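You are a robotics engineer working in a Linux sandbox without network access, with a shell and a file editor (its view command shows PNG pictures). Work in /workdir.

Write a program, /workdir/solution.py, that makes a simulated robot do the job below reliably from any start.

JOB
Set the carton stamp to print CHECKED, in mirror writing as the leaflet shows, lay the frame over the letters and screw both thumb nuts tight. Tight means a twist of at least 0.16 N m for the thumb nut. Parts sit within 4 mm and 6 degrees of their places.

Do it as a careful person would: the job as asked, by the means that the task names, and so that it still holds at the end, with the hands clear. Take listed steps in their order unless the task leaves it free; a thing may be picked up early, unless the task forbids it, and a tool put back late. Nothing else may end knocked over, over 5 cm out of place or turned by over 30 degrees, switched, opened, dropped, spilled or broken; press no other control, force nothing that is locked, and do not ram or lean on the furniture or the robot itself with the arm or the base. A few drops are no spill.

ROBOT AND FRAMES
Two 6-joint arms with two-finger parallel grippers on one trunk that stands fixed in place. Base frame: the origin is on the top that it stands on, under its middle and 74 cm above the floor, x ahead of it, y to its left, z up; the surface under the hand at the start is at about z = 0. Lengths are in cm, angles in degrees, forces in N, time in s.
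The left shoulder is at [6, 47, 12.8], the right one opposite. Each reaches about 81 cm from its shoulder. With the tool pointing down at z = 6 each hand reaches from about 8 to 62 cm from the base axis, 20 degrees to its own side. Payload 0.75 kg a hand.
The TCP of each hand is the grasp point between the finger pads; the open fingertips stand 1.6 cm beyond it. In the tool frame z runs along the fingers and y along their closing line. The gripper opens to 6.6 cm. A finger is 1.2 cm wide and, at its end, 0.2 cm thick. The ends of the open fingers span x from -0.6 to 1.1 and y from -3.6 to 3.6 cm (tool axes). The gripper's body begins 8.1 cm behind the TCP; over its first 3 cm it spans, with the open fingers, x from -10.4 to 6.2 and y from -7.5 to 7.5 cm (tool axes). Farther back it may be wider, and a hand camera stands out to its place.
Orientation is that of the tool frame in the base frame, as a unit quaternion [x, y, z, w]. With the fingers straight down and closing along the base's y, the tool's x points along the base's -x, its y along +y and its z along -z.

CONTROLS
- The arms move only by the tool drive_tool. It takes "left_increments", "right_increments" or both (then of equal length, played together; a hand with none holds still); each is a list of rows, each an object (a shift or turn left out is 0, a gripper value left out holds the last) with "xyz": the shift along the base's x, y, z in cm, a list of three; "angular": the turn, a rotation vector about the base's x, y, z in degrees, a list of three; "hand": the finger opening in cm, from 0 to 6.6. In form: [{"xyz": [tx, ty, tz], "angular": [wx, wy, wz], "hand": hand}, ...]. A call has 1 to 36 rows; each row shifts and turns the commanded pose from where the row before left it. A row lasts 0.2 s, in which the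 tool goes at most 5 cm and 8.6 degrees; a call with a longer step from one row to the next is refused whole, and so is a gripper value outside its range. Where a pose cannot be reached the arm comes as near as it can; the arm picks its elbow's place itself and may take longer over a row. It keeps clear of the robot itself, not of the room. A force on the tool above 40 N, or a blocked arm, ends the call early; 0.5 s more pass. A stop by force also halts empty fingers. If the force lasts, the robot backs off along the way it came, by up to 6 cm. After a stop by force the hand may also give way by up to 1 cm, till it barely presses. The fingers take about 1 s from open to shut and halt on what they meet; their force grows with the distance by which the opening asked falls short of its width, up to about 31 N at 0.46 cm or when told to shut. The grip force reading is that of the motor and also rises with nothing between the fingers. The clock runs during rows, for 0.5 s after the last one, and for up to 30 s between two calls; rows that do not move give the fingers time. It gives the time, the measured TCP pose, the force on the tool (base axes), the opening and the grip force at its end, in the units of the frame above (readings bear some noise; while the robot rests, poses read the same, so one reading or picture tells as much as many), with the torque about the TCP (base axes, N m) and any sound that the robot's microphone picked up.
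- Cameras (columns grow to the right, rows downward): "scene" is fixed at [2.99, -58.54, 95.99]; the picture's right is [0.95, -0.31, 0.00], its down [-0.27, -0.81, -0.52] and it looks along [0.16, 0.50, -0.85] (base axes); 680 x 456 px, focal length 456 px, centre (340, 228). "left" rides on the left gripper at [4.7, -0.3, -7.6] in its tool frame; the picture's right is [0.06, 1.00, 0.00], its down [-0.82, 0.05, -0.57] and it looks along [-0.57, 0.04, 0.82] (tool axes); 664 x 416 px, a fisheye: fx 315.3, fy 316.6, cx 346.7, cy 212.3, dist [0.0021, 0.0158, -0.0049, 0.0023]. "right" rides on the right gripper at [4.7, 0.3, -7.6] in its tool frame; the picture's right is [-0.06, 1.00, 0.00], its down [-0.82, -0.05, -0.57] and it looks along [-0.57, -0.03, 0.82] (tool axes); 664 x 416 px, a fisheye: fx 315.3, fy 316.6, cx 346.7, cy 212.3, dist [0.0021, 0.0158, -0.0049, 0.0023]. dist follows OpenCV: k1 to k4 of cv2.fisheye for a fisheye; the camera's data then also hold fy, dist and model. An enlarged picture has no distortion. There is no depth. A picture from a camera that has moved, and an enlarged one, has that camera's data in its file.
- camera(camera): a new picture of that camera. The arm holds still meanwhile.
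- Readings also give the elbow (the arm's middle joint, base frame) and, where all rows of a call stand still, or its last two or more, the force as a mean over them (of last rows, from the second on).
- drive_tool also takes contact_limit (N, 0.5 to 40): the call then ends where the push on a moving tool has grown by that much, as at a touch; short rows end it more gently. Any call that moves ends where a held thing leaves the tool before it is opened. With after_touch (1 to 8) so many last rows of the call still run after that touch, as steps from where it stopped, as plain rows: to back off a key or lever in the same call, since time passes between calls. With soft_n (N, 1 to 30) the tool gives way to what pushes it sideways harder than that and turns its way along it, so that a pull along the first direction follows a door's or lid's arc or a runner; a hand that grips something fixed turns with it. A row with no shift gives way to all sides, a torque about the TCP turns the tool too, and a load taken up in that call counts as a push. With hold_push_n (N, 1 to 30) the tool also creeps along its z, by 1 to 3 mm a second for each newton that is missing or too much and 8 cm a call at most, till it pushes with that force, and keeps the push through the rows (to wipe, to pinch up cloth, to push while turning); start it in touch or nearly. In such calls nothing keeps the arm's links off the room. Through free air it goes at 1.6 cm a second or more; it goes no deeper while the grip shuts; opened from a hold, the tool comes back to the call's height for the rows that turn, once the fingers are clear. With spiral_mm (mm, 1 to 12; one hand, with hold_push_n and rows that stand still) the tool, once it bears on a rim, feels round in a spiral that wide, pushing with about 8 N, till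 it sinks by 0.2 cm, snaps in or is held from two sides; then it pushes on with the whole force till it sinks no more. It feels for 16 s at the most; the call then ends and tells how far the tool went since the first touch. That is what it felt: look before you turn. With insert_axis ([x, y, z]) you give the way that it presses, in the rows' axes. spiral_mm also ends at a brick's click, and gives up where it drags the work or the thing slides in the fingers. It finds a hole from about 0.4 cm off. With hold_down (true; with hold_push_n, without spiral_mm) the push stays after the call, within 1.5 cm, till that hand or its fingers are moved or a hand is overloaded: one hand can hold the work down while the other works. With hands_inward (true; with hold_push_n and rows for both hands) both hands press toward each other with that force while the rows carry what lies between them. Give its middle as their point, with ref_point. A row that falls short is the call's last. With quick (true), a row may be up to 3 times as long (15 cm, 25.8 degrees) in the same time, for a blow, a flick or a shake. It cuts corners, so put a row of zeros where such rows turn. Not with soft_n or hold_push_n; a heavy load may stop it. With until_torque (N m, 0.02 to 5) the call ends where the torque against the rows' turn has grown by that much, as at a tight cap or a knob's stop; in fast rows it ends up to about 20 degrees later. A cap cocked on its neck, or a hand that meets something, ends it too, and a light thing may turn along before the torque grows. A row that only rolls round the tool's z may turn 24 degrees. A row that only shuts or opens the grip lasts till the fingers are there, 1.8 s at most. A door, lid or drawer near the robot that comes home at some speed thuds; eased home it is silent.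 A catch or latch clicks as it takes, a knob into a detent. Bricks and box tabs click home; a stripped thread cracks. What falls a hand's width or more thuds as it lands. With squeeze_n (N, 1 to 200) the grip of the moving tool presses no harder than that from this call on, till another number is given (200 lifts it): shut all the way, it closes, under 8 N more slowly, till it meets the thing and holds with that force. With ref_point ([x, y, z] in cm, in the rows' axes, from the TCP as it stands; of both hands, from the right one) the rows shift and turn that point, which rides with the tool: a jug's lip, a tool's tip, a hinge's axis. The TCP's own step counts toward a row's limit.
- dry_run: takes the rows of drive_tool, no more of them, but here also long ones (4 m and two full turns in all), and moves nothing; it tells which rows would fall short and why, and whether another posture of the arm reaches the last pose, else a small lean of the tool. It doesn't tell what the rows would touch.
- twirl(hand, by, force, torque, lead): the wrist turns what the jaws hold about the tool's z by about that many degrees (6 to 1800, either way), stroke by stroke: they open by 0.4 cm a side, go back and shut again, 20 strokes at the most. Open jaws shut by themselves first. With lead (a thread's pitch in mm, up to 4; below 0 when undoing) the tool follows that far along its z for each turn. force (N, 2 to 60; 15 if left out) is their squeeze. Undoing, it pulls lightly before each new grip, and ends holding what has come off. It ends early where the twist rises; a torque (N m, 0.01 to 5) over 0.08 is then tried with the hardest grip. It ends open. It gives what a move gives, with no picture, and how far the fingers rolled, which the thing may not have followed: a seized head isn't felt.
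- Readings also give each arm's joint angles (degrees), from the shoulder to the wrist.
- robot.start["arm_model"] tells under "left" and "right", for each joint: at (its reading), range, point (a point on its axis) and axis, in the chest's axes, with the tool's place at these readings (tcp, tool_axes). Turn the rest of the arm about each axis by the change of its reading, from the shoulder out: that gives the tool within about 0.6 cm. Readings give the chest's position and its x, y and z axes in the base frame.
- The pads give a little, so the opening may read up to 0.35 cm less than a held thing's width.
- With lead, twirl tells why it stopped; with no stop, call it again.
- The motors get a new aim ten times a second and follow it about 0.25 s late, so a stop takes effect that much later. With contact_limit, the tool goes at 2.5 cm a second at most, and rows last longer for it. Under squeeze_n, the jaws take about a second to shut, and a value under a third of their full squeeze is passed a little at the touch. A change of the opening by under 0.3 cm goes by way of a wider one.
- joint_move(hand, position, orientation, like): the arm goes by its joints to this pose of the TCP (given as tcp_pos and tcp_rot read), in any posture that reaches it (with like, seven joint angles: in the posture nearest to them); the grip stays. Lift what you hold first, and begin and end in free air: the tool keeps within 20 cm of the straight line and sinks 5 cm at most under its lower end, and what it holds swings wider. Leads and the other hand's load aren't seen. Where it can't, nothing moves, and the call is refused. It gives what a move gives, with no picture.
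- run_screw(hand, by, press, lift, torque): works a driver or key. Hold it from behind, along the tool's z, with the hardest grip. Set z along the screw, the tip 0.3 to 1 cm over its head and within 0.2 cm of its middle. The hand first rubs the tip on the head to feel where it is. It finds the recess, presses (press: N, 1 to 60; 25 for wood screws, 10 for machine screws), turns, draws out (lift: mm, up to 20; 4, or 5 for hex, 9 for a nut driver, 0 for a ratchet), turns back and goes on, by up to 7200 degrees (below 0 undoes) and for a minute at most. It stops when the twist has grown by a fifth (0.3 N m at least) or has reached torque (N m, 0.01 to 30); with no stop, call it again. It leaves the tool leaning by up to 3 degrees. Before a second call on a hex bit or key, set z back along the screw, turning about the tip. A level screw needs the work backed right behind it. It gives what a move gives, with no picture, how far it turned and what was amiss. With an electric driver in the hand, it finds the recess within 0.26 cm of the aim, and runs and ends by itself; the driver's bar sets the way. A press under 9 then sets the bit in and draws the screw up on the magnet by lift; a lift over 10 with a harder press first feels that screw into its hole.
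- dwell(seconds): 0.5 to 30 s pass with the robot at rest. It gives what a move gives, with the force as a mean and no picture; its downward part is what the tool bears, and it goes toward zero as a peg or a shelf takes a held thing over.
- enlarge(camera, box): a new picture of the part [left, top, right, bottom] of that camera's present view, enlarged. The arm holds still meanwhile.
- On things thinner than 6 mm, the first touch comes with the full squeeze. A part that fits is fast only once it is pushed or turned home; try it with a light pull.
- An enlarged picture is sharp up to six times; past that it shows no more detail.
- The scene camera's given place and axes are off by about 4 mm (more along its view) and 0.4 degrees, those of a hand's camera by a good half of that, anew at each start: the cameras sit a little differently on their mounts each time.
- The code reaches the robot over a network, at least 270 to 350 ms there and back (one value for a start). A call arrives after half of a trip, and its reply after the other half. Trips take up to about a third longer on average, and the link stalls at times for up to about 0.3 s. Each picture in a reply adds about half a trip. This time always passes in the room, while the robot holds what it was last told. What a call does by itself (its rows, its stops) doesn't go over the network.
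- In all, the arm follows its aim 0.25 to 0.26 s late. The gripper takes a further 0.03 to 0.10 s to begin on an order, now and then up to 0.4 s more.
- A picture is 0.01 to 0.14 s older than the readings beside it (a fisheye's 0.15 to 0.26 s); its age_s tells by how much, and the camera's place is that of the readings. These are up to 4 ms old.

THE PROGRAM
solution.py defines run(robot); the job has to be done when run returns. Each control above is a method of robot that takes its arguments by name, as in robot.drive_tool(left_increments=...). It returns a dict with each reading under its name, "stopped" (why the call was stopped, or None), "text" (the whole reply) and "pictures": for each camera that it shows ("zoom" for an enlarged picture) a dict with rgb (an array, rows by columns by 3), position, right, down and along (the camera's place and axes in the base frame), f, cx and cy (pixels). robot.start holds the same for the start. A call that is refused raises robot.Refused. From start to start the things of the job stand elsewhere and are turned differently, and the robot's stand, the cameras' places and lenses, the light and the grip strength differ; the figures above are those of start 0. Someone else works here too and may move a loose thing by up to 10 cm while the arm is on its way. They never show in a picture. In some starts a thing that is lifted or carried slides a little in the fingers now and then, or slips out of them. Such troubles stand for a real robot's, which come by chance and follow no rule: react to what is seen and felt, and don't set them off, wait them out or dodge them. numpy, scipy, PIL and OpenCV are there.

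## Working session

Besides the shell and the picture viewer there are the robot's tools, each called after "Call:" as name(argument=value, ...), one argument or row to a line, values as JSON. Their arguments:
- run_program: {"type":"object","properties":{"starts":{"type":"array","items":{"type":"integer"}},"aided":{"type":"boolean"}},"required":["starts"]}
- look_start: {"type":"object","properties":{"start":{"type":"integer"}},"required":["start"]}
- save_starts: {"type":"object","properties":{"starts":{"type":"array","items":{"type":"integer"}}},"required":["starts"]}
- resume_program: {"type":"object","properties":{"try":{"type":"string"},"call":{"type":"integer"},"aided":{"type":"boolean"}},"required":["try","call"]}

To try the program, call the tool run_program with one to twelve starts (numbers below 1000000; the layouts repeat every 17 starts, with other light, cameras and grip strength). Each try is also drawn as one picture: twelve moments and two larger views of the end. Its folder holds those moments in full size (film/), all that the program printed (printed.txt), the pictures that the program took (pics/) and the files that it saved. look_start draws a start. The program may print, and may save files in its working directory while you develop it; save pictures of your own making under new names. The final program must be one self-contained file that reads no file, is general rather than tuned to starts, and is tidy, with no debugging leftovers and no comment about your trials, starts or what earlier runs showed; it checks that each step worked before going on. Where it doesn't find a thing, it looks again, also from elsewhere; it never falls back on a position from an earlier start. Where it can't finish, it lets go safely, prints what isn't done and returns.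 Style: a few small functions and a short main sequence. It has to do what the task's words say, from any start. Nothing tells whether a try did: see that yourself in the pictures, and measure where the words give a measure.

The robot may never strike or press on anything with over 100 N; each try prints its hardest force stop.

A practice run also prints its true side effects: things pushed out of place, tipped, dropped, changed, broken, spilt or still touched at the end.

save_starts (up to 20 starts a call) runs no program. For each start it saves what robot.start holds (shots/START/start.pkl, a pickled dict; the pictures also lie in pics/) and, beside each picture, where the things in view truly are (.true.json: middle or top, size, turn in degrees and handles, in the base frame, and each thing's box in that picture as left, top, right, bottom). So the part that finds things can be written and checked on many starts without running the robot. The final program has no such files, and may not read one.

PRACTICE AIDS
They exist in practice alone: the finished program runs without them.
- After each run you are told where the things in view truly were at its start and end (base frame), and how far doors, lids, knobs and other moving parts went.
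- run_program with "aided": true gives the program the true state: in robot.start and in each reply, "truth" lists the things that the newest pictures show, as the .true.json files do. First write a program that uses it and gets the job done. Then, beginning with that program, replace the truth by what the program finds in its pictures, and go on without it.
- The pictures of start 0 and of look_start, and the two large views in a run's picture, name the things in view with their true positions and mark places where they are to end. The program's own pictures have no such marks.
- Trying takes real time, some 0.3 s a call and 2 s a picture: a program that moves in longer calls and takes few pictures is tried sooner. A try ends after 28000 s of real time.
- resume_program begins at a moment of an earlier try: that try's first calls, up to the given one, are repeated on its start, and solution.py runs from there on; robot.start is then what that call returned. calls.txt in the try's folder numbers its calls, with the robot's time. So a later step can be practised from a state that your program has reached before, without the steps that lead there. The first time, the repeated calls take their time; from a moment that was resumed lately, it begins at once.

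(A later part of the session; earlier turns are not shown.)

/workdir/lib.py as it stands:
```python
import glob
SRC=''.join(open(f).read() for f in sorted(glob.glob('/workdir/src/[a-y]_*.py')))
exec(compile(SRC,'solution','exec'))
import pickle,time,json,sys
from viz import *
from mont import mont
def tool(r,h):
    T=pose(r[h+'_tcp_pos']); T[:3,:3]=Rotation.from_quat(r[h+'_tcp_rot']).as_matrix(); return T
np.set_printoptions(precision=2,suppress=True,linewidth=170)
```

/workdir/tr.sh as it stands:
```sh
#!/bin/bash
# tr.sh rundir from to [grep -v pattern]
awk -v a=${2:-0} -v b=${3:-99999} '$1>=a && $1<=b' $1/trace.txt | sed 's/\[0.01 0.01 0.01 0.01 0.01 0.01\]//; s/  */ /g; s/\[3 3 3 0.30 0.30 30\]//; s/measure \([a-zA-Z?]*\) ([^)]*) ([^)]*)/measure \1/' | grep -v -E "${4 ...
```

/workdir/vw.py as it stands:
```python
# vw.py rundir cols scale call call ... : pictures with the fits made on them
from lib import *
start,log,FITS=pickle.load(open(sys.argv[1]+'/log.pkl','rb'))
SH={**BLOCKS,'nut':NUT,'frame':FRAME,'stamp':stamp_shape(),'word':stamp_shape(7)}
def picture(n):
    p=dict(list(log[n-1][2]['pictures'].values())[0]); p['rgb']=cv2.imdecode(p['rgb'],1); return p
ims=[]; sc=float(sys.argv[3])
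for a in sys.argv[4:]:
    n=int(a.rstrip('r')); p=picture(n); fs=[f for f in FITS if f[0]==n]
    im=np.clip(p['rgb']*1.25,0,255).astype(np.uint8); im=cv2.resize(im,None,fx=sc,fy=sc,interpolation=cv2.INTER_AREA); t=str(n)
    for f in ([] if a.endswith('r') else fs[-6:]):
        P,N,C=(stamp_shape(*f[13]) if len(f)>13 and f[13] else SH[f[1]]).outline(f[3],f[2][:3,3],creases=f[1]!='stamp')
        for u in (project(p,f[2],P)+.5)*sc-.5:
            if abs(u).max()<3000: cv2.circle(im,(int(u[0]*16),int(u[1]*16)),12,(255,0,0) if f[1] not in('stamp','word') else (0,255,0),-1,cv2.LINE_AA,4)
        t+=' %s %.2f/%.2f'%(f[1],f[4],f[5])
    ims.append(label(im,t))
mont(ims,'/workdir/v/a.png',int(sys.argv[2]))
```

Call:
run_program(
  starts=[30,34,35,36,38,40,43,44],
)

```text
start 30: the program ran to its end; ended at 1502 s after 898 calls; force stops 0; side effects: none; picture: runs/019_start30/film.png
truly, at the start (base frame, cm): letter d block middle [35.5, 18.2, 1.3], turned -54.0 degrees; letter e block middle [26.7, 35.4, 1.3], turned 68.0 degrees; letter k block middle [5.0, 20.1, 1.3], turned 131.0 degrees; letter c block middle [0.8, 28.5, 1.3], turned -48.0 degrees; letter e block middle [30.2, 3.0, 1.3], turned -13.0 degrees; letter h block middle [7.2, 5.9, 1.3], turned -69.0 degrees; letter c block middle [0.8, 13.1, 1.3], turned -106.0 degrees; type frame middle [30.8, -30.5, 1.6], turned -83.0 degrees; thumb nut middle [20.3, -37.9, 0.6], turned 49.0 degrees; thumb nut middle [28.9, -6.5, 0.6], turned -75.0 degrees; carton stamp middle [20.0, -10.0, 5.8], turned -90.0 degrees; letter a block middle [26.3, 11.7, 1.7], turned -92.0 degrees; stamp leaflet middle [53.6, -8.1, 13.3], turned -82.0 degrees; type tray middle [23.0, 19.5, 0.5], turned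 -90.0 degrees; frame rest middle [30.8, -30.5, 0.7], turned -83.0 degrees
truly, at the end (base frame, cm): letter d block middle [20.0, -4.7, 9.8], turned -90.0 degrees; letter e block middle [20.0, -6.6, 9.8], turned -90.0 degrees; letter k block middle [20.0, -8.3, 9.8], turned -90.0 degrees; letter c block middle [19.9, -15.6, 9.8], turned -90.0 degrees; letter e block middle [19.9, -11.9, 9.8], turned -90.0 degrees; letter h block middle [19.9, -13.7, 9.8], turned -90.0 degrees; letter c block middle [19.9, -10.2, 9.8], turned -90.0 degrees; type frame middle [20.0, -10.1, 9.3], turned -90.0 degrees; thumb nut middle [20.0, -19.9, 10.1], turned -117.0 degrees; thumb nut middle [20.0, -0.1, 10.1], turned -170.0 degrees; frame rest middle [30.8, -30.5, 0.7], turned -83.0 degrees; type tray middle [23.0, 19.5, 0.5], turned -90.0 degrees; carton stamp middle [20.0, -10.0, 5.8], turned -90.0 degrees; letter a block middle [26.3, 11.7, 1.7], turned -92.0 degrees
Done.
calls 898 pics 148 sim 1502 real 1968 cpu 135 troubles 0

start 34: the program ran to its end; ended at 1613 s after 951 calls; force stops 0; side effects: none; picture: runs/019_start34/film.png
truly, at the start (base frame, cm): letter d block middle [9.0, -1.6, 1.3], turned 136.0 degrees; letter e block middle [32.2, 29.2, 1.7], turned 8.0 degrees; letter k block middle [17.6, 30.2, 1.3], turned 49.0 degrees; letter c block middle [20.9, 7.5, 1.3], turned -122.0 degrees; letter e block middle [55.9, 12.6, 1.3], turned -31.0 degrees; letter h block middle [40.9, 2.5, 1.3], turned 78.0 degrees; letter c block middle [31.7, 19.2, 1.7], turned 32.0 degrees; type frame middle [37.8, -36.4, 1.6], turned -108.0 degrees; thumb nut middle [41.3, -18.3, 0.6], turned 40.0 degrees; thumb nut middle [21.7, -45.3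, 0.6], turned 53.0 degrees; carton stamp middle [30.0, -10.0, 5.8], turned -90.0 degrees; letter a block middle [38.1, 13.0, 1.7], turned -91.0 degrees; type tray middle [34.7, 20.8, 0.5], turned -89.0 degrees; stamp leaflet middle [58.4, -15.5, 13.3], turned -87.0 degrees; frame rest middle [37.8, -36.4, 0.7], turned -108.0 degrees
truly, at the end (base frame, cm): letter d block middle [30.0, -4.6, 9.8], turned -90.0 degrees; letter e block middle [30.0, -6.4, 9.8], turned -90.0 degrees; letter k block middle [30.0, -8.1, 9.8], turned -90.0 degrees; letter c block middle [29.9, -10.0, 9.8], turned -90.0 degrees; letter e block middle [30.0, -11.7, 9.8], turned -90.0 degrees; letter h block middle [30.0, -13.5, 9.8], turned -90.0 degrees; letter c block middle [30.0, -15.4, 9.8], turned -90.0 degrees; type frame middle [29.9, -10.1, 9.3], turned -90.0 degrees; thumb nut middle [29.9, -0.1, 10.1], turned -79.0 degrees; thumb nut middle [30.0, -20.0, 10.1], turned 3.0 degrees; frame rest middle [37.8, -36.4, 0.7], turned -108.0 degrees; type tray middle [34.7, 20.8, 0.5], turned -89.0 degrees; carton stamp middle [30.0, -10.1, 5.8], turned -90.0 degrees; letter a block middle [38.1, 13.0, 1.7], turned -91.0 degrees
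Done.
calls 951 pics 139 sim 1612 real 2098 cpu 134 troubles 0

start 35: the program ran to its end; ended at 1311 s after 790 calls; force stops 0; side effects: none; picture: runs/019_start35/film.png
truly, at the start (base frame, cm): letter d block middle [13.5, -7.6, 1.3], turned -77.0 degrees; letter e block middle [51.5, 11.7, 1.3], turned -37.0 degrees; letter k block middle [42.4, 6.6, 1.3], turned -109.0 degrees; letter c block middle [6.2, -7.3, 1.3], turned -138.0 degrees; letter e block middle [36.3, -1.7, 1.3], turned 17.0 degrees; letter h block middle [35.7, -19.7, 1.3], turned 55.0 degrees; letter c block middle [25.8, 34.2, 1.3], turned 74.0 degrees; type frame middle [27.3, -49.3, 1.6], turned -66.0 degrees; thumb nut middle [13.3, -25.9, 0.6], turned 8.0 degrees; thumb nut middle [38.6, -25.3, 0.6], turned 28.0 degrees; carton stamp middle [25.0, -15.0, 5.8], turned -90.0 degrees; letter a block middle [31.3, 6.7, 1.7], turned -92.0 degrees; type tray middle [28.0, 14.5, 0.5], turned -90.0 degrees; stamp leaflet middle [57.9, -13.8, 13.3], turned -91.0 degrees; frame rest middle [27.3, -49.3, 0.7], turned -66.0 degrees
truly, at the end (base frame, cm): letter d block middle [24.9, -9.4, 9.8], turned -90.0 degrees; letter e block middle [25.0, -16.5, 9.8], turned -90.0 degrees; letter k block middle [24.9, -13.0, 9.8], turned -90.0 degrees; letter c block middle [25.0, -14.8, 9.8], turned -90.0 degrees; letter e block middle [25.0, -11.2, 9.8], turned -90.0 degrees; letter h block middle [25.0, -18.4, 9.8], turned -90.0 degrees; letter c block middle [25.0, -20.4, 9.8], turned -90.0 degrees; type frame middle [25.0, -15.0, 9.3], turned -90.0 degrees; thumb nut middle [25.0, -5.0, 10.1], turned -91.0 degrees; thumb nut middle [25.0, -24.9, 10.1],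 turned -39.0 degrees; frame rest middle [27.3, -49.3, 0.7], turned -66.0 degrees; carton stamp middle [25.0, -15.0, 5.8], turned -90.0 degrees; type tray middle [28.0, 14.5, 0.5], turned -90.0 degrees; letter a block middle [31.3, 6.7, 1.7], turned -92.0 degrees
Done.
calls 790 pics 126 sim 1311 real 1759 cpu 129 troubles 0

start 36: the program ran to its end; ended at 2262 s after 1237 calls; force stops 0; side effects: none; picture: runs/019_start36/film.png
truly, at the start (base frame, cm): letter d block middle [11.4, 27.9, 1.3], turned -92.0 degrees; letter e block middle [36.8, 24.8, 1.7], turned 25.0 degrees; letter k block middle [40.6, -0.3, 1.3], turned 70.0 degrees; letter c block middle [45.5, 27.6, 1.3], turned 174.0 degrees; letter e block middle [15.7, -2.1, 1.3], turned -72.0 degrees; letter h block middle [22.5, 16.8, 1.3], turned 12.0 degrees; letter c block middle [37.1, 16.1, 1.7], turned 95.0 degrees; type frame middle [40.9, -39.4, 1.6], turned -72.0 degrees; thumb nut middle [10.9, -18.3, 0.6], turned 169.0 degrees; thumb nut middle [38.6, -5.7, 0.6], turned -78.0 degrees; carton stamp middle [30.0, -10.0, 5.8], turned -90.0 degrees; type tray middle [33.6, 19.1, 0.5], turned -91.0 degrees; letter a block middle [36.8, 11.2, 1.7], turned -93.0 degrees; stamp leaflet middle [62.5, -8.3, 13.3], turned -99.0 degrees; frame rest middle [40.9, -39.4, 0.7], turned -72.0 degrees
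truly, at the end (base frame, cm): letter d block middle [30.0, -4.4, 9.8], turned -90.0 degrees; letter e block middle [30.0, -11.5, 9.8], turned -90.0 degrees; letter k block middle [30.0, -8.0, 9.8], turned -90.0 degrees; letter c block middle [30.0, -9.8, 9.8], turned -90.0 degrees; letter e block middle [30.0, -6.2, 9.8], turned -90.0 degrees; letter h block middle [30.0, -13.4, 9.8], turned -90.0 degrees; letter c block middle [30.0, -15.3, 9.8], turned -90.0 degrees; type frame middle [30.0, -9.9, 9.3], turned 90.0 degrees; thumb nut middle [30.0, -19.9, 10.1], turned 65.0 degrees; thumb nut middle [30.4, 0.4, 10.8], turned 169.0 degrees; frame rest middle [40.9, -39.4, 0.7], turned -72.0 degrees; type tray middle [33.6, 19.1, 0.5], turned -91.0 degrees; carton stamp middle [30.0, -10.0, 5.8], turned -90.0 degrees; letter a block middle [36.8, 11.2, 1.7], turned -93.0 degrees
At the nut: the right hand does not get to its goal.
At the nut: the nut does not sit in its place.
At the nut: no nut is to be seen within reach.
At the nut: no nut is to be seen within reach.
At the nut: no nut is to be seen within reach.
At the nut: no nut is to be seen within reach.
At the nut: no nut is to be seen within reach.
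At the nut: no nut is to be seen within reach.
Not done: nut
calls 1237 pics 304 sim 2262 real 2929 cpu 411 troubles 8

start 38: the program ran to its end; ended at 1697 s after 1008 calls; force stops 0; side effects: none; picture: runs/019_start38/film.png
truly, at the start (base frame, cm): letter d block middle [-0.4, 16.5, 1.3], turned 162.0 degrees; letter e block middle [10.6, 8.6, 1.3], turned 58.0 degrees; letter k block middle [19.2, 27.8, 1.7], turned 31.0 degrees; letter c block middle [30.1, 16.2, 1.3], turned -130.0 degrees; letter e block middle [35.7, 23.0, 1.3], turned 41.0 degrees; letter h block middle [28.8, 5.3, 1.3], turned 51.0 degrees; letter c block middle [36.0, 14.8, 1.3], turned -54.0 degrees; type frame middle [29.5, -26.1, 1.6], turned -64.0 degrees; thumb nut middle [17.0, -37.0, 0.6], turned 178.0 degrees; thumb nut middle [3.0, -20.6, 0.6], turned -154.0 degrees; carton stamp middle [20.0, 0.0, 5.8], turned -90.0 degrees; stamp leaflet middle [52.6, 0.5, 13.3], turned -90.0 degrees; letter a block middle [24.0, 25.6, 1.7], turned -99.0 degrees; type tray middle [21.7, 33.7, 0.5], turned -97.0 degrees; frame rest middle [29.5, -26.1, 0.7], turned -64.0 degrees
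truly, at the end (base frame, cm): letter d block middle [19.9, 5.6, 9.8], turned -90.0 degrees; letter e block middle [19.9, -1.5, 9.8], turned -90.0 degrees; letter k block middle [19.9, 2.0, 9.8], turned -90.0 degrees; letter c block middle [19.9, -5.5, 9.8], turned -90.0 degrees; letter e block middle [19.9, 3.8, 9.8], turned -90.0 degrees; letter h block middle [19.9, -3.4, 9.8], turned -90.0 degrees; letter c block middle [19.9, 0.2, 9.8], turned -90.0 degrees; type frame middle [19.9, 0.1, 9.3], turned -90.0 degrees; thumb nut middle [20.0, 10.0, 10.1], turned 18.0 degrees; thumb nut middle [20.0, -9.9, 10.1], turned 122.0 degrees; type tray middle [21.7, 33.7, 0.5], turned -97.0 degrees; letter a block middle [24.0, 25.6, 1.7], turned -99.0 degrees; frame rest middle [29.5, -26.1, 0.7], turned -64.0 degrees
At the C: the C is not where it was seen.
At the C: the C has slipped out of the fingers.
At the C: the ? is not where it was seen.
At the C: the ? is not where it was seen.
Done.
calls 1008 pics 173 sim 1697 real 2188 cpu 196 troubles 4

start 40: the program ran to its end; ended at 1550 s after 920 calls; force stops 0; side effects: none; picture: runs/019_start40/film.png
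truly, at the start (base frame, cm): letter d block middle [17.5, 2.6, 1.3], turned -86.0 degrees; letter e block middle [44.9, -6.1, 1.3], turned -93.0 degrees; letter k block middle [30.6, 28.2, 1.7], turned -77.0 degrees; letter c block middle [49.0, 9.2, 1.3], turned -53.0 degrees; letter e block middle [39.1, -6.2, 1.3], turned -49.0 degrees; letter h block middle [22.2, 22.8, 1.3], turned 118.0 degrees; letter c block middle [41.3, -16.5, 1.3], turned -25.0 degrees; type frame middle [39.4, -46.7, 1.6], turned -127.0 degrees; thumb nut middle [20.7, -18.5, 0.6], turned 72.0 degrees; thumb nut middle [39.4, -23.4, 0.6], turned -89.0 degrees; carton stamp middle [30.0, -15.0, 5.8], turned -90.0 degrees; letter a block middle [35.3, 10.2, 1.7], turned -91.0 degrees; type tray middle [31.8, 18.0, 0.5], turned -89.0 degrees; stamp leaflet middle [61.3, -16.8, 13.3], turned -95.0 degrees; frame rest middle [39.4, -46.7, 0.7], turned -127.0 degrees
truly, at the end (base frame, cm): letter d block middle [30.0, -9.5, 9.8], turned -90.0 degrees; letter e block middle [30.0, -11.3, 9.8], turned -90.0 degrees; letter k block middle [30.0, -13.1, 9.8], turned -90.0 degrees; letter c block middle [30.0, -20.5, 9.8], turned -90.0 degrees; letter e block middle [30.0, -16.6, 9.8], turned -90.0 degrees; letter h block middle [30.0, -18.5, 9.8], turned -90.0 degrees; letter c block middle [30.0, -14.9, 9.8], turned -90.0 degrees; type frame middle [30.0, -15.0, 9.3], turned 90.0 degrees; thumb nut middle [30.0, -25.0, 10.1], turned -27.0 degrees; thumb nut middle [30.0, -5.1, 10.1], turned 169.0 degrees; frame rest middle [39.4, -46.7, 0.7], turned -127.0 degrees; carton stamp middle [30.0, -15.0, 5.8], turned -90.0 degrees; type tray middle [31.8, 18.1, 0.5], turned -89.0 degrees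; letter a block middle [35.3, 10.4, 1.7], turned -91.0 degrees
At the E: the E has slipped out of the fingers.
At the H: the H has slipped out of the fingers.
Done.
calls 920 pics 151 sim 1550 real 2022 cpu 151 troubles 2

start 43: the program ran to its end; ended at 1624 s after 1031 calls; force stops 0; side effects: none; picture: runs/019_start43/film.png
truly, at the start (base frame, cm): letter d block middle [47.5, 14.4, 1.3], turned -114.0 degrees; letter e block middle [17.3, -16.4, 1.3], turned -91.0 degrees; letter k block middle [31.7, 15.4, 1.7], turned 84.0 degrees; letter c block middle [44.5, -2.1, 1.3], turned 162.0 degrees; letter e block middle [20.0, 6.2, 1.3], turned 17.0 degrees; letter h block middle [32.9, 35.4, 1.3], turned -149.0 degrees; letter c block middle [9.9, 30.6, 1.3], turned -148.0 degrees; type frame middle [42.2, -31.4, 1.6], turned -103.0 degrees; thumb nut middle [22.8, -37.8, 0.6], turned 6.0 degrees; thumb nut middle [21.4, -27.9, 0.6], turned -44.0 degrees; carton stamp middle [30.0, -10.0, 5.8], turned -90.0 degrees; letter a block middle [36.0, 10.9, 1.7], turned -92.0 degrees; type tray middle [32.6, 18.7, 0.5], turned -90.0 degrees; frame rest middle [42.2, -31.4, 0.7], turned -103.0 degrees; stamp leaflet middle [62.4, -16.5, 13.3], turned -83.0 degrees
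truly, at the end (base frame, cm): letter d block middle [29.9, -4.8, 9.8], turned -90.0 degrees; letter e block middle [29.9, -6.6, 9.8], turned -90.0 degrees; letter k block middle [29.9, -8.4, 9.8], turned -90.0 degrees; letter c block middle [29.9, -10.2, 9.8], turned -90.0 degrees; letter e block middle [29.9, -11.9, 9.8], turned -90.0 degrees; letter h block middle [29.9, -13.8, 9.8], turned 90.0 degrees; letter c block middle [29.9, -15.7, 9.8], turned -90.0 degrees; type frame middle [30.0, -10.1, 9.3], turned -90.0 degrees; thumb nut middle [30.0, -20.0, 10.1], turned -93.0 degrees; thumb nut middle [30.0, -0.1, 10.1], turned 53.0 degrees; frame rest middle [42.2, -31.4, 0.7], turned -103.0 degrees; type tray middle [32.6, 18.7, 0.5], turned -90.0 degrees; carton stamp middle [30.0, -10.0, 5.8], turned -90.0 degrees; letter a block middle [36.0, 10.9, 1.7], turned -92.0 degrees
At the C: the C has slipped out of the fingers.
Done.
calls 1031 pics 168 sim 1624 real 2154 cpu 159 troubles 1

start 44: the program ran to its end; ended at 1992 s after 1771 calls; force stops 0; side effects: none; picture: runs/019_start44/film.png
truly, at the start (base frame, cm): letter d block middle [15.1, 21.1, 1.3], turned 79.0 degrees; letter e block middle [38.5, -10.6, 1.3], turned -116.0 degrees; letter k block middle [30.9, 36.6, 1.3], turned 144.0 degrees; letter c block middle [47.4, 21.3, 1.3], turned 5.0 degrees; letter e block middle [20.8, 16.5, 1.3], turned -19.0 degrees; letter h block middle [40.0, 3.5, 1.3], turned 29.0 degrees; letter c block middle [17.9, -5.3, 1.3], turned 48.0 degrees; type frame middle [26.6, -39.8, 1.6], turned -94.0 degrees; thumb nut middle [15.0, -11.7, 0.6], turned 25.0 degrees; thumb nut middle [22.2, -20.6, 0.6], turned 88.0 degrees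; type tray middle [33.0, 19.5, 0.5], turned -90.0 degrees; letter a block middle [36.3, 11.7, 1.7], turned -92.0 degrees; frame rest middle [26.6, -39.8, 0.7], turned -94.0 degrees; carton stamp middle [30.0, -10.0, 5.8], turned -90.0 degrees
truly, at the end (base frame, cm): letter d block middle [29.9, -4.5, 9.8], turned -89.0 degrees; letter e block middle [44.8, -26.5, 1.3], turned 60.0 degrees; letter k block middle [30.9, 36.6, 1.3], turned 144.0 degrees; letter c block middle [47.4, 21.3, 1.3], turned 5.0 degrees; letter e block middle [20.8, 16.5, 1.3], turned -19.0 degrees; letter h block middle [40.0, 3.5, 1.3], turned 29.0 degrees; letter c block middle [17.9, -5.3, 1.3], turned 48.0 degrees; type frame middle [26.6, -39.8, 1.6], turned -94.0 degrees; thumb nut middle [15.0, -11.7, 0.6], turned 25.0 degrees; thumb nut middle [22.2, -20.6, 0.6], turned 88.0 degrees; frame rest middle [26.6, -39.8, 0.7], turned -94.0 degrees; type tray middle [33.0, 19.5, 0.5], turned -90.0 degrees; carton stamp middle [30.0, -10.0, 5.8], turned -90.0 degrees; letter a block middle [36.3, 11.7, 1.7], turned -92.0 degrees
At the E: the E does not go into its place.
At the E: the E does not go into its place.
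At the E: the E does not go into its place.
At the E: the E does not go into its place.
At the E: the E does not go into its place.
At the E: the E does not go into its place.
At the E: the E does not go into its place.
At the E: the E does not go into its place.
Not done: E, K, C, E, H, C, frame, nut, nut
calls 1771 pics 313 sim 1992 real 2802 cpu 161 troubles 8
```

```bash
cd /workdir; grep -n -E "> set_letter|! |< set_letter" runs/019_start44/trace.txt | head -8; ./tr.sh runs/019_start44 60 230 "measure |measure_held|inspect|reaches|read_letter" 200 | head -90
```

```text
40:  27   33.5 > set_letter  D (-5.56 0.00 0.75 y0.0 t0.0)
79:  75  126.8 < set_letter  = None 
80:  75  126.8 > set_letter  E (-3.76 0.00 0.75 y0.0 t0.0)
247: 301  386.0 ! set_letter the E does not go into its place
255: 310  405.5 > set_letter  E (-3.76 0.00 0.75 y0.0 t0.0)
401: 516  616.3 ! set_letter the E does not go into its place
409: 525  635.5 > set_letter  E (-3.76 0.00 0.75 y0.0 t0.0)
555: 722  839.1 ! set_letter the E does not go into its place
 69 118.6 sink left (30.31 -4.91 10.68 y-89.5 t169.8) 0.25 = None n13 miss [ 0.03 -0.04 -0.32 0.01 -0.09 0.01] F [0.6, -1.2, 5.5]
 70 118.6 observe left = (-5.06 -0.02 0.75 y0.1 t0.7) [-5.06 -0.02 0.75 -0.7 0.03 0.11]
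 71 122.9 press left 3 14 [-0.01 1. -0. ] = None tool (30.27 -4.41 10.98 y-89.4 t169.7) F [3.6, -7.5, 3.0] | 
 72 122.9 observe left = (-5.51 -0.03 0.74 y0.2 t0.5) [-5.51 -0.03 0.74 -0.53 -0.02 0.2 ]
 75 126.8 check left D(-5.51 -0.03 0.74 y0.2 t0.5) (-5.56 0.00 0.75 y0.0 t0.0) [0.60 0.25 0.27 7.50 7.50 5] = None #75 sh0.92 miss [ 0.03 -0.02 -0.06 -0.12 0.53 0.56]
 75 126.8 < set_letter = None 
 75 126.8 > set_letter E (-3.76 0.00 0.75 y0.0 t0.0)
 75 126.8 > find E (-3.76 0.00 0.75 y0.0 t0.0)
 75 126.8 < find = E(39.27 -10.95 1.13 y-111.7 t2.3) 
 75 126.8 > approach E(39.27 -10.95 1.13 y-111.7 t2.3) (-3.76 0.00 0.75 y0.0 t0.0)
 81 142.5 move right (41.64 -12.21 8.94 y-20.9 t159.1) 0.80 = None n1 miss [ 0.17 0.09 -0.02 -0.06 -0.3 -0.4 ] F [1.1, 1.6, 0.8]
 83 142.5 < approach = Pick(5.27 right hand(0.00 0.16 1.27 y90.0 t160.0) False) 
 86 150.2 move right (38.94 -10.71 5.07 y-24.7 t160.0) 0.15 = None n3 miss [ 0. -0.07 0.11 0.16 0.04 0.31] F [0.2, 1.1, -1.0]
 93 158.6 move right (38.08 -10.31 2.29 y-24.5 t160.0) 0.10 = None n6 miss [ 0.09 -0.07 0.03 -0.02 0.04 0.03] F [0.6, 1.2, 4.5]
 94 160.1 close right = None w 1.56
 96 161.5 > set_down right (-3.76 0.00 0.75 y0.0 t0.0)
 103 176.6 move right (43.73 -27.01 3.79 y-120.5 t159.9) 0.30 = None n3 miss [-0.19 -0.11 0.01 -0.16 -0.04 0.01] F [-1.6, -0.6, 0.1]
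 104 180.2 press right 2 14 = None tool (44.21 -26.94 2.52 y-120.5 t159.8) F [1.8, -0.1, 0.5] | 
 106 183.0 < set_down = None 
 106 183.0 > find E (-3.76 0.00 0.75 y0.0 t0.0)
 106 183.0 < find = E(44.49 -26.93 1.35 y150.0 t0.0) 
 106 183.0 > approach E(44.49 -26.93 1.35 y150.0 t0.0) (-3.76 0.00 0.75 y0.0 t0.0)
 111 192.2 move right (44.73 -27.07 9.60 y150.0 t180.0) 0.80 = None n1 miss [ 0.02 -0.36 -0.44 0.32 0.15 -0.11] F [0.0, 0.6, 1.6]
 113 192.2 < approach = Pick(0.00 right hand(-0.28 0.00 1.25 y-0.0 t180.0) True) 
 114 195.7 move right (44.07 -28.14 4.99 y150.9 t179.9) 0.15 = None n1 miss [-0.09 0.04 -0.07 -0.37 -0.03 0.05] F [0.7, -0.1, 0.3]
 118 200.3 move right (44.10 -28.11 2.15 y151.1 t179.9) 0.10 = None n3 miss [ 0.03 0.17 0.23 0.12 0.13 -0.11] F [-0.3, 0.8, 2.8]
 119 202.1 close right = None w 3.49
 124 211.4 move right (30.12 -7.06 14.56 y-89.7 t179.4) 0.50 = None n1 miss [-0.3 0.09 0.28 0.01 -0.38 0.03] F [0.9, 1.7, 1.0]
 125 211.4 observe right = (-2.57 0.41 4.33 y-0.2 t0.7) [-2.57 0.41 4.33 -0.67 -0.31 -0.16]
 131 218.2 sink right (30.05 -6.89 12.87 y-89.7 t179.7) 0.45 = None n6 miss [ 0.06 0.05 0.26 0.21 -0.02 -0.1 ] F [0.2, 0.2, 0.5]
 132 218.2 observe right = (-3.00 -0.07 2.43 y0.1 t0.3) [-3. -0.07 2.43 -0. -0.26 0.11]
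 134 220.9 sink right (30.06 -6.74 11.97 y-89.7 t179.6) 0.25 = None n2 miss [ 0.02 0.07 -0.08 0.04 -0.08 -0.11] F [-1.2, -0.6, 0.6]
 135 220.9 observe right = (-3.13 -0.02 1.83 y0.1 t0.2) [-3.13 -0.02 1.83 -0.22 -0.02 0.1 ]
 141 227.8 sink right (30.06 -6.73 10.67 y-89.7 t179.7) 0.25 = None n6 miss [-0.04 -0.05 -0.83 -0.12 0.11 -0.02] F [0.3, 0.0, 7.3]
 142 227.8 observe right = (-3.25 0.04 1.28 y0.1 t0.1) [-3.25 0.04 1.28 -0.04 0.14 0.06]
 144 230.8 move right (30.06 -6.78 13.78 y-89.7 t179.7) 0.40 = None n2 miss [ 0.01 -0.31 0.14 0.35 -0.29 0.11] F [0.6, 0.6, -2.2]
 145 230.8 observe right = (-3.46 0.00 3.42 y-0.1 t0.5) [-3.46 0. 3.42 -0.2 -0.41 -0.14]
 148 234.8 sink right (30.06 -6.87 12.87 y-89.7 t179.6) 0.45 = None n3 miss [-0.04 0.05 0.05 0.04 0.06 -0.02] F [2.3, 3.5, -0.7]
 149 234.8 observe right = (-3.00 0.04 2.61 y0.0 t0.0) [-3. 0.04 2.61 -0. -0.03 0.03]
 157 243.7 sink right (30.06 -6.65 11.97 y-89.7 t179.6) 0.25 = None n8 miss [ 0.03 -0.14 -0.04 -0.28 -0. 0.05] F [-0.1, 0.5, 1.7]
 158 243.7 observe right = (-3.42 -0.02 1.79 y-0.1 t0.3) [-3.42 -0.02 1.79 -0.07 0.27 -0.05]
 163 249.6 sink right (30.05 -6.65 10.67 y-89.6 t179.7) 0.25 = None n5 miss [-0.1 0.05 -0.84 -0.09 0.09 0.13] F [0.8, -1.4, 9.4]
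 164 249.6 observe right = (-3.23 0.10 1.29 y-0.1 t0.1) [-3.23 0.1 1.29 0.02 0.13 -0.12]
 166 252.4 move right (30.05 -6.77 13.78 y-89.7 t179.6) 0.40 = None n2 miss [-0.01 -0.16 0.15 0.11 -0.14 -0.13] F [0.9, 0.8, -1.5]
 167 252.4 observe right = (-3.32 0.01 3.40 y0.1 t0.2) [-3.32 0.01 3.4 -0.12 -0.15 0.1 ]
 170 256.3 sink right (30.06 -6.87 12.87 y-89.6 t179.6) 0.45 = None n3 miss [ 0.09 0. 0.17 -0.22 0.14 -0.18] F [2.1, 2.6, 0.3]
 171 256.3 observe right = (-3.07 -0.10 2.48 y0.2 t0.2) [-3.07 -0.1 2.48 0.11 0.22 0.18]
 177 263.2 sink right (30.06 -6.81 11.97 y-89.6 t179.6) 0.25 = None n6 miss [-0.03 -0.05 -0.07 0.28 -0.23 0.14] F [-1.4, -3.4, -0.5]
 178 263.2 observe right = (-3.16 0.04 1.82 y-0.1 t0.4) [-3.16 0.04 1.82 -0.32 -0.25 -0.15]
 186 272.1 sink right (30.05 -6.81 10.67 y-89.6 t179.6) 0.25 = None n8 miss [ 0.21 -0.03 -0.84 -0.22 -0.31 -0.18] F [-1.5, -4.5, 6.3]
 187 272.1 observe right = (-3.16 -0.22 1.28 y0.2 t0.4) [-3.16 -0.22 1.28 -0.36 0.25 0.22]
 190 276.1 move right (30.05 -6.77 13.78 y-89.6 t179.6) 0.40 = None n3 miss [-0.05 -0.23 0.2 -0.15 -0.04 0.11] F [1.3, 3.6, -0.4]
 191 276.1 observe right = (-3.39 0.05 3.37 y-0.1 t0.2) [-3.39 0.05 3.37 -0.02 0.21 -0.11]
 194 279.8 sink right (30.05 -6.87 12.87 y-89.6 t179.6) 0.45 = None n3 miss [-0.03 0.06 0.05 -0.5 0.32 -0.05] F [1.1, 2.2, 0.7]
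 195 279.8 observe right = (-3.01 0.04 2.60 y0.1 t0.6) [-3.01 0.04 2.6 0.31 0.5 0.06]
 201 286.6 sink right (30.12 -6.73 11.97 y-89.6 t179.6) 0.25 = None n6 miss [-0.02 -0.19 0.07 -0.39 0.22 0.1 ] F [-0.3, 0.4, 0.6]
 202 286.6 observe right = (-3.39 0.10 1.68 y-0.1 t0.4) [-3.39 0.1 1.68 0.16 0.41 -0.13]
 208 293.5 sink right (30.12 -6.72 10.67 y-89.6 t179.6) 0.25 = None n6 miss [ 0.04 -0.03 -0.88 -0.08 -0. 0.13] F [-0.6, -1.5, 5.4]
 209 293.5 observe right = (-3.23 0.03 1.31 y-0.1 t0.1) [-3.23 0.03 1.31 -0.09 0.07 -0.08]
 213 299.1 move right (30.05 -6.77 13.78 y-89.6 t179.7) 0.40 = None n4 miss [-0.09 -0.07 0.47 -0.21 0.32 0.08] F [1.9, 1.8, -1.7]
 214 299.1 observe right = (-3.22 0.10 3.09 y-0.1 t0.4) [-3.22 0.1 3.09 0.37 0.16 -0.1 ]
 217 303.0 sink right (30.05 -6.87 12.87 y-89.6 t179.6) 0.45 = None n3 miss [ 0.14 -0.04 0.32 -0.46 0.05 -0.23] F [1.3, 2.3, -0.7]
 218 303.0 observe right = (-3.11 -0.13 2.33 y0.2 t0.5) [-3.11 -0.13 2.33 0.05 0.45 0.21]
 222 308.2 sink right (29.98 -6.73 11.97 y-89.6 t179.6) 0.25 = None n4 miss [-0.1 0.04 -0.11 -0.11 0.19 0.27] F [0.4, -1.4, -0.4]
 223 308.2 observe right = (-3.16 0.03 1.86 y-0.3 t0.2) [-3.16 0.03 1.86 0.13 0.14 -0.29]
 229 315.7 sink right (29.98 -6.72 10.67 y-89.6 t179.6) 0.25 = None n6 miss [-0.1 -0.06 -0.84 -0.2 0.21 0.13] F [0.3, 0.5, 8.7]
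 230 315.7 observe right = (-3.28 0.02 1.28 y-0.1 t0.2) [-3.28 0.02 1.28 0.17 0.18 -0.11]
```

```bash
cd /workdir; grep -n -E "> screw_nut|! screw|< screw_nut" runs/019_start36/trace.txt | head -6
```

```text
453: 505  769.6 > screw_nut  nut (9.95 0.00 1.00 y0.0 t0.0)
546: 683 1123.2 < screw_nut  = None 
547: 683 1123.2 > screw_nut  nut (-9.95 0.00 1.00 y0.0 t0.0)
596: 754 1216.2 ! screw_nut the right hand does not get to its goal
604: 763 1240.5 > screw_nut  nut (-9.95 0.00 1.00 y0.0 t0.0)
677: 857 1387.4 ! screw_nut the nut does not sit in its place
```

```bash
cd /workdir; ./tr.sh runs/019_start44 106 126 "XXX" 220; ./tr.sh runs/019_start44 301 345 "sink|observe" 200; python3 vw.py runs/019_start44 3 1.2 112 115 121 125 142 82
```

```text
 106 183.0 < set_down = None 
 106 183.0 > find E (-3.76 0.00 0.75 y0.0 t0.0)
 106 183.0 < find = E(44.49 -26.93 1.35 y150.0 t0.0) 
 106 183.0 > approach E(44.49 -26.93 1.35 y150.0 t0.0) (-3.76 0.00 0.75 y0.0 t0.0)
 107 183.0 reaches right (44.73 -27.07 2.60 y150.0 t180.0) = True 
 111 192.2 move right (44.73 -27.07 9.60 y150.0 t180.0) 0.80 = None n1 miss [ 0.02 -0.36 -0.44 0.32 0.15 -0.11] F [0.0, 0.6, 1.6]
 112 192.2 read_letter [ 44.49 -26.93 2.7 ] = E(43.77 -28.14 1.01 y150.8 t1.6) sh0.89 bl0.91 seen1.00 #112
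 112 192.2 measure E (43.78 -28.14 0.99 y150.8 t0.0)  = (43.83 -28.01 0.94 y150.9 t0.1) #112 sh0.86 e [-0.11 0.29 0.39 0.58 -1.34 -2.17]
 112 192.2 inspect right E(44.49 -26.93 1.35 y150.0 t0.0) = None #112
 113 192.2 reaches right (44.07 -28.15 2.19 y150.9 t179.9) = True 
 113 192.2 < approach = Pick(0.00 right hand(-0.28 0.00 1.25 y-0.0 t180.0) True) 
 114 195.7 move right (44.07 -28.14 4.99 y150.9 t179.9) 0.15 = None n1 miss [-0.09 0.04 -0.07 -0.37 -0.03 0.05] F [0.7, -0.1, 0.3]
 115 195.7 measure E (43.86 -28.01 0.90 y151.1 t0.0)  = (43.85 -27.98 0.90 y151.1 t0.1) #115 sh0.85 e [-0.09 0.23 0.32 0.84 -1.05 -2.12]
 115 195.7 inspect right E(43.83 -28.01 0.94 y150.9 t0.1) = None #115
 118 200.3 move right (44.10 -28.11 2.15 y151.1 t179.9) 0.10 = None n3 miss [ 0.03 0.17 0.23 0.12 0.13 -0.11] F [-0.3, 0.8, 2.8]
 119 202.1 close right = None w 3.49
 121 203.5 measure_held right = None #121 sh0.81 grip [ 0.23 -0.25 1.11 0.4 -0.46 -0.04]
 124 211.4 move right (30.12 -7.06 14.56 y-89.7 t179.4) 0.50 = None n1 miss [-0.3 0.09 0.28 0.01 -0.38 0.03] F [0.9, 1.7, 1.0]
 125 211.4 measure_held right = None #125 sh0.88 grip [ 0.22 -0.25 1.12 0.18 -0.3 -0.13]
 125 211.4 measure stamp (30.38 -10.35 9.10 y-89.7 t0.0) [0.02 0.02 0.02 0.10 0.10 0.10] 1.00 = (30.32 -10.17 9.10 y-89.6 t0.0) #125 sh0.94 e [-0.18 0.04 0.74 0.67 -0.94 -2.29]
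 125 211.4 observe right = (-2.57 0.41 4.33 y-0.2 t0.7) [-2.57 0.41 4.33 -0.67 -0.31 -0.16]
 301 386.0 move right (30.05 -6.77 13.77 y-89.6 t179.6) 0.40 = None n2 miss [ 0.01 -0.05 0.1 0.26 -0.13 0.1 ] F [0.2, -0.1, -2.0]
 301 386.0 ! set_letter the E does not go into its place
 301 386.0 > recover (-3.76 0.00 0.75 y0.0 t0.0)
 301 386.0 > set_down right (-3.76 0.00 0.75 y0.0 t0.0)
 302 386.0 reaches right (44.10 -27.32 2.47 y59.8 t179.6) = True 
 307 399.1 move right (44.10 -27.32 3.67 y59.8 t179.6) 0.30 = None n2 miss [-0.01 0.07 0.08 -0.13 0.15 0.45] F [-0.1, 0.4, 0.8]
 308 402.8 press right 2 14 = None tool (44.19 -27.32 2.25 y59.3 t179.1) F [0.3, 0.2, 8.0] | 
 310 405.5 < set_down = None 
 310 405.5 < recover = None 
 310 405.5 > set_letter E (-3.76 0.00 0.75 y0.0 t0.0)
 310 405.5 > find E (-3.76 0.00 0.75 y0.0 t0.0)
 310 405.5 < find = E(44.10 -27.00 1.35 y60.0 t0.0) 
 310 405.5 > approach E(44.10 -27.00 1.35 y60.0 t0.0) (-3.76 0.00 0.75 y0.0 t0.0)
 311 405.5 reaches right (43.96 -27.24 2.60 y60.0 t180.0) = True 
 313 408.6 move right (43.96 -27.24 9.60 y60.0 t180.0) 0.80 = None n1 miss [ 0.12 -0.08 0.17 -0.39 0.11 0.15] F [-0.3, 1.1, -1.5]
 314 408.6 read_letter [ 44.1 -27. 2.7] = E(44.15 -26.85 1.10 y59.5 t0.6) sh0.94 bl0.91 seen1.00 #314
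 314 408.6 measure E (44.15 -26.86 1.09 y59.5 t0.0)  = (44.19 -26.86 1.08 y59.6 t0.1) #314 sh0.94 e [-0.2 0.13 0.64 0.57 -1.38 -2.23]
 314 408.6 inspect right E(44.10 -27.00 1.35 y60.0 t0.0) = None #314
 315 408.6 reaches right (44.05 -27.10 2.33 y59.6 t179.9) = True 
 315 408.6 < approach = Pick(0.00 right hand(-0.28 0.00 1.25 y-0.0 t180.0) True) 
 317 413.3 move right (44.05 -27.10 5.13 y59.6 t179.9) 0.15 = None n2 miss [ 0.02 0.14 -0.04 0.03 0.02 0.05] F [0.0, -0.1, 0.7]
 318 413.3 measure E (44.12 -26.92 1.14 y59.5 t0.0)  = (44.13 -26.92 1.14 y59.5 t0.1) #318 sh0.89 e [-0.25 0.06 0.64 0.6 -1.42 -2.23]
 318 413.3 inspect right E(44.19 -26.86 1.08 y59.6 t0.1) = None #318
 324 421.1 move right (43.99 -27.16 2.39 y59.5 t179.9) 0.10 = None n6 miss [ 0.09 -0.02 0.09 0.23 -0.25 -0.32] F [-1.2, -0.9, -0.5]
 325 422.4 close right = None w 3.49
 327 423.8 measure_held right = None #327 sh0.80 grip [ 0.19 -0.25 1.14 0.31 -0.57 -0.06]
 331 435.4 move right (30.06 -6.90 14.59 y-89.4 t179.4) 0.50 = None n2 miss [-0.01 0.02 0.08 -0.38 0.1 -0.22] F [1.9, 3.3, 0.6]
 332 435.4 measure_held right = None #332 sh0.85 grip [ 0.2 -0.25 1.13 0.24 -0.54 -0.17]
 332 435.4 measure stamp (30.34 -10.16 9.10 y-89.3 t0.0) [0.02 0.02 0.02 0.10 0.10 0.10] 1.00 = (30.34 -10.15 9.10 y-89.3 t0.0) #332 sh0.94 e [-0.16 0.01 0.8 0.66 -0.24 -2.09]
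 340 443.3 measure_held right = None #340 sh0.86 grip [ 0.2 -0.25 1.13 0.27 -0.52 -0.15]
 340 443.3 measure stamp (30.34 -10.15 9.10 y-89.3 t0.0) [0.02 0.02 0.02 0.10 0.10 0.10] 1.00 = (30.34 -10.15 9.10 y-89.3 t0.0) #340 sh0.94 e [-0.16 -0.03 0.79 0.67 -0.18 -2.07]
 344 447.0 measure_held right = None #344 sh0.86 grip [ 0.2 -0.25 1.13 0.26 -0.52 -0.17]
 344 447.0 measure stamp (30.34 -10.15 9.10 y-89.3 t0.0) [0.02 0.02 0.02 0.10 0.10 0.10] 1.00 = (30.33 -10.16 9.10 y-89.3 t0.0) #344 sh0.95 e [-0.15 -0.03 0.8 0.62 -0.08 -2.07]
```

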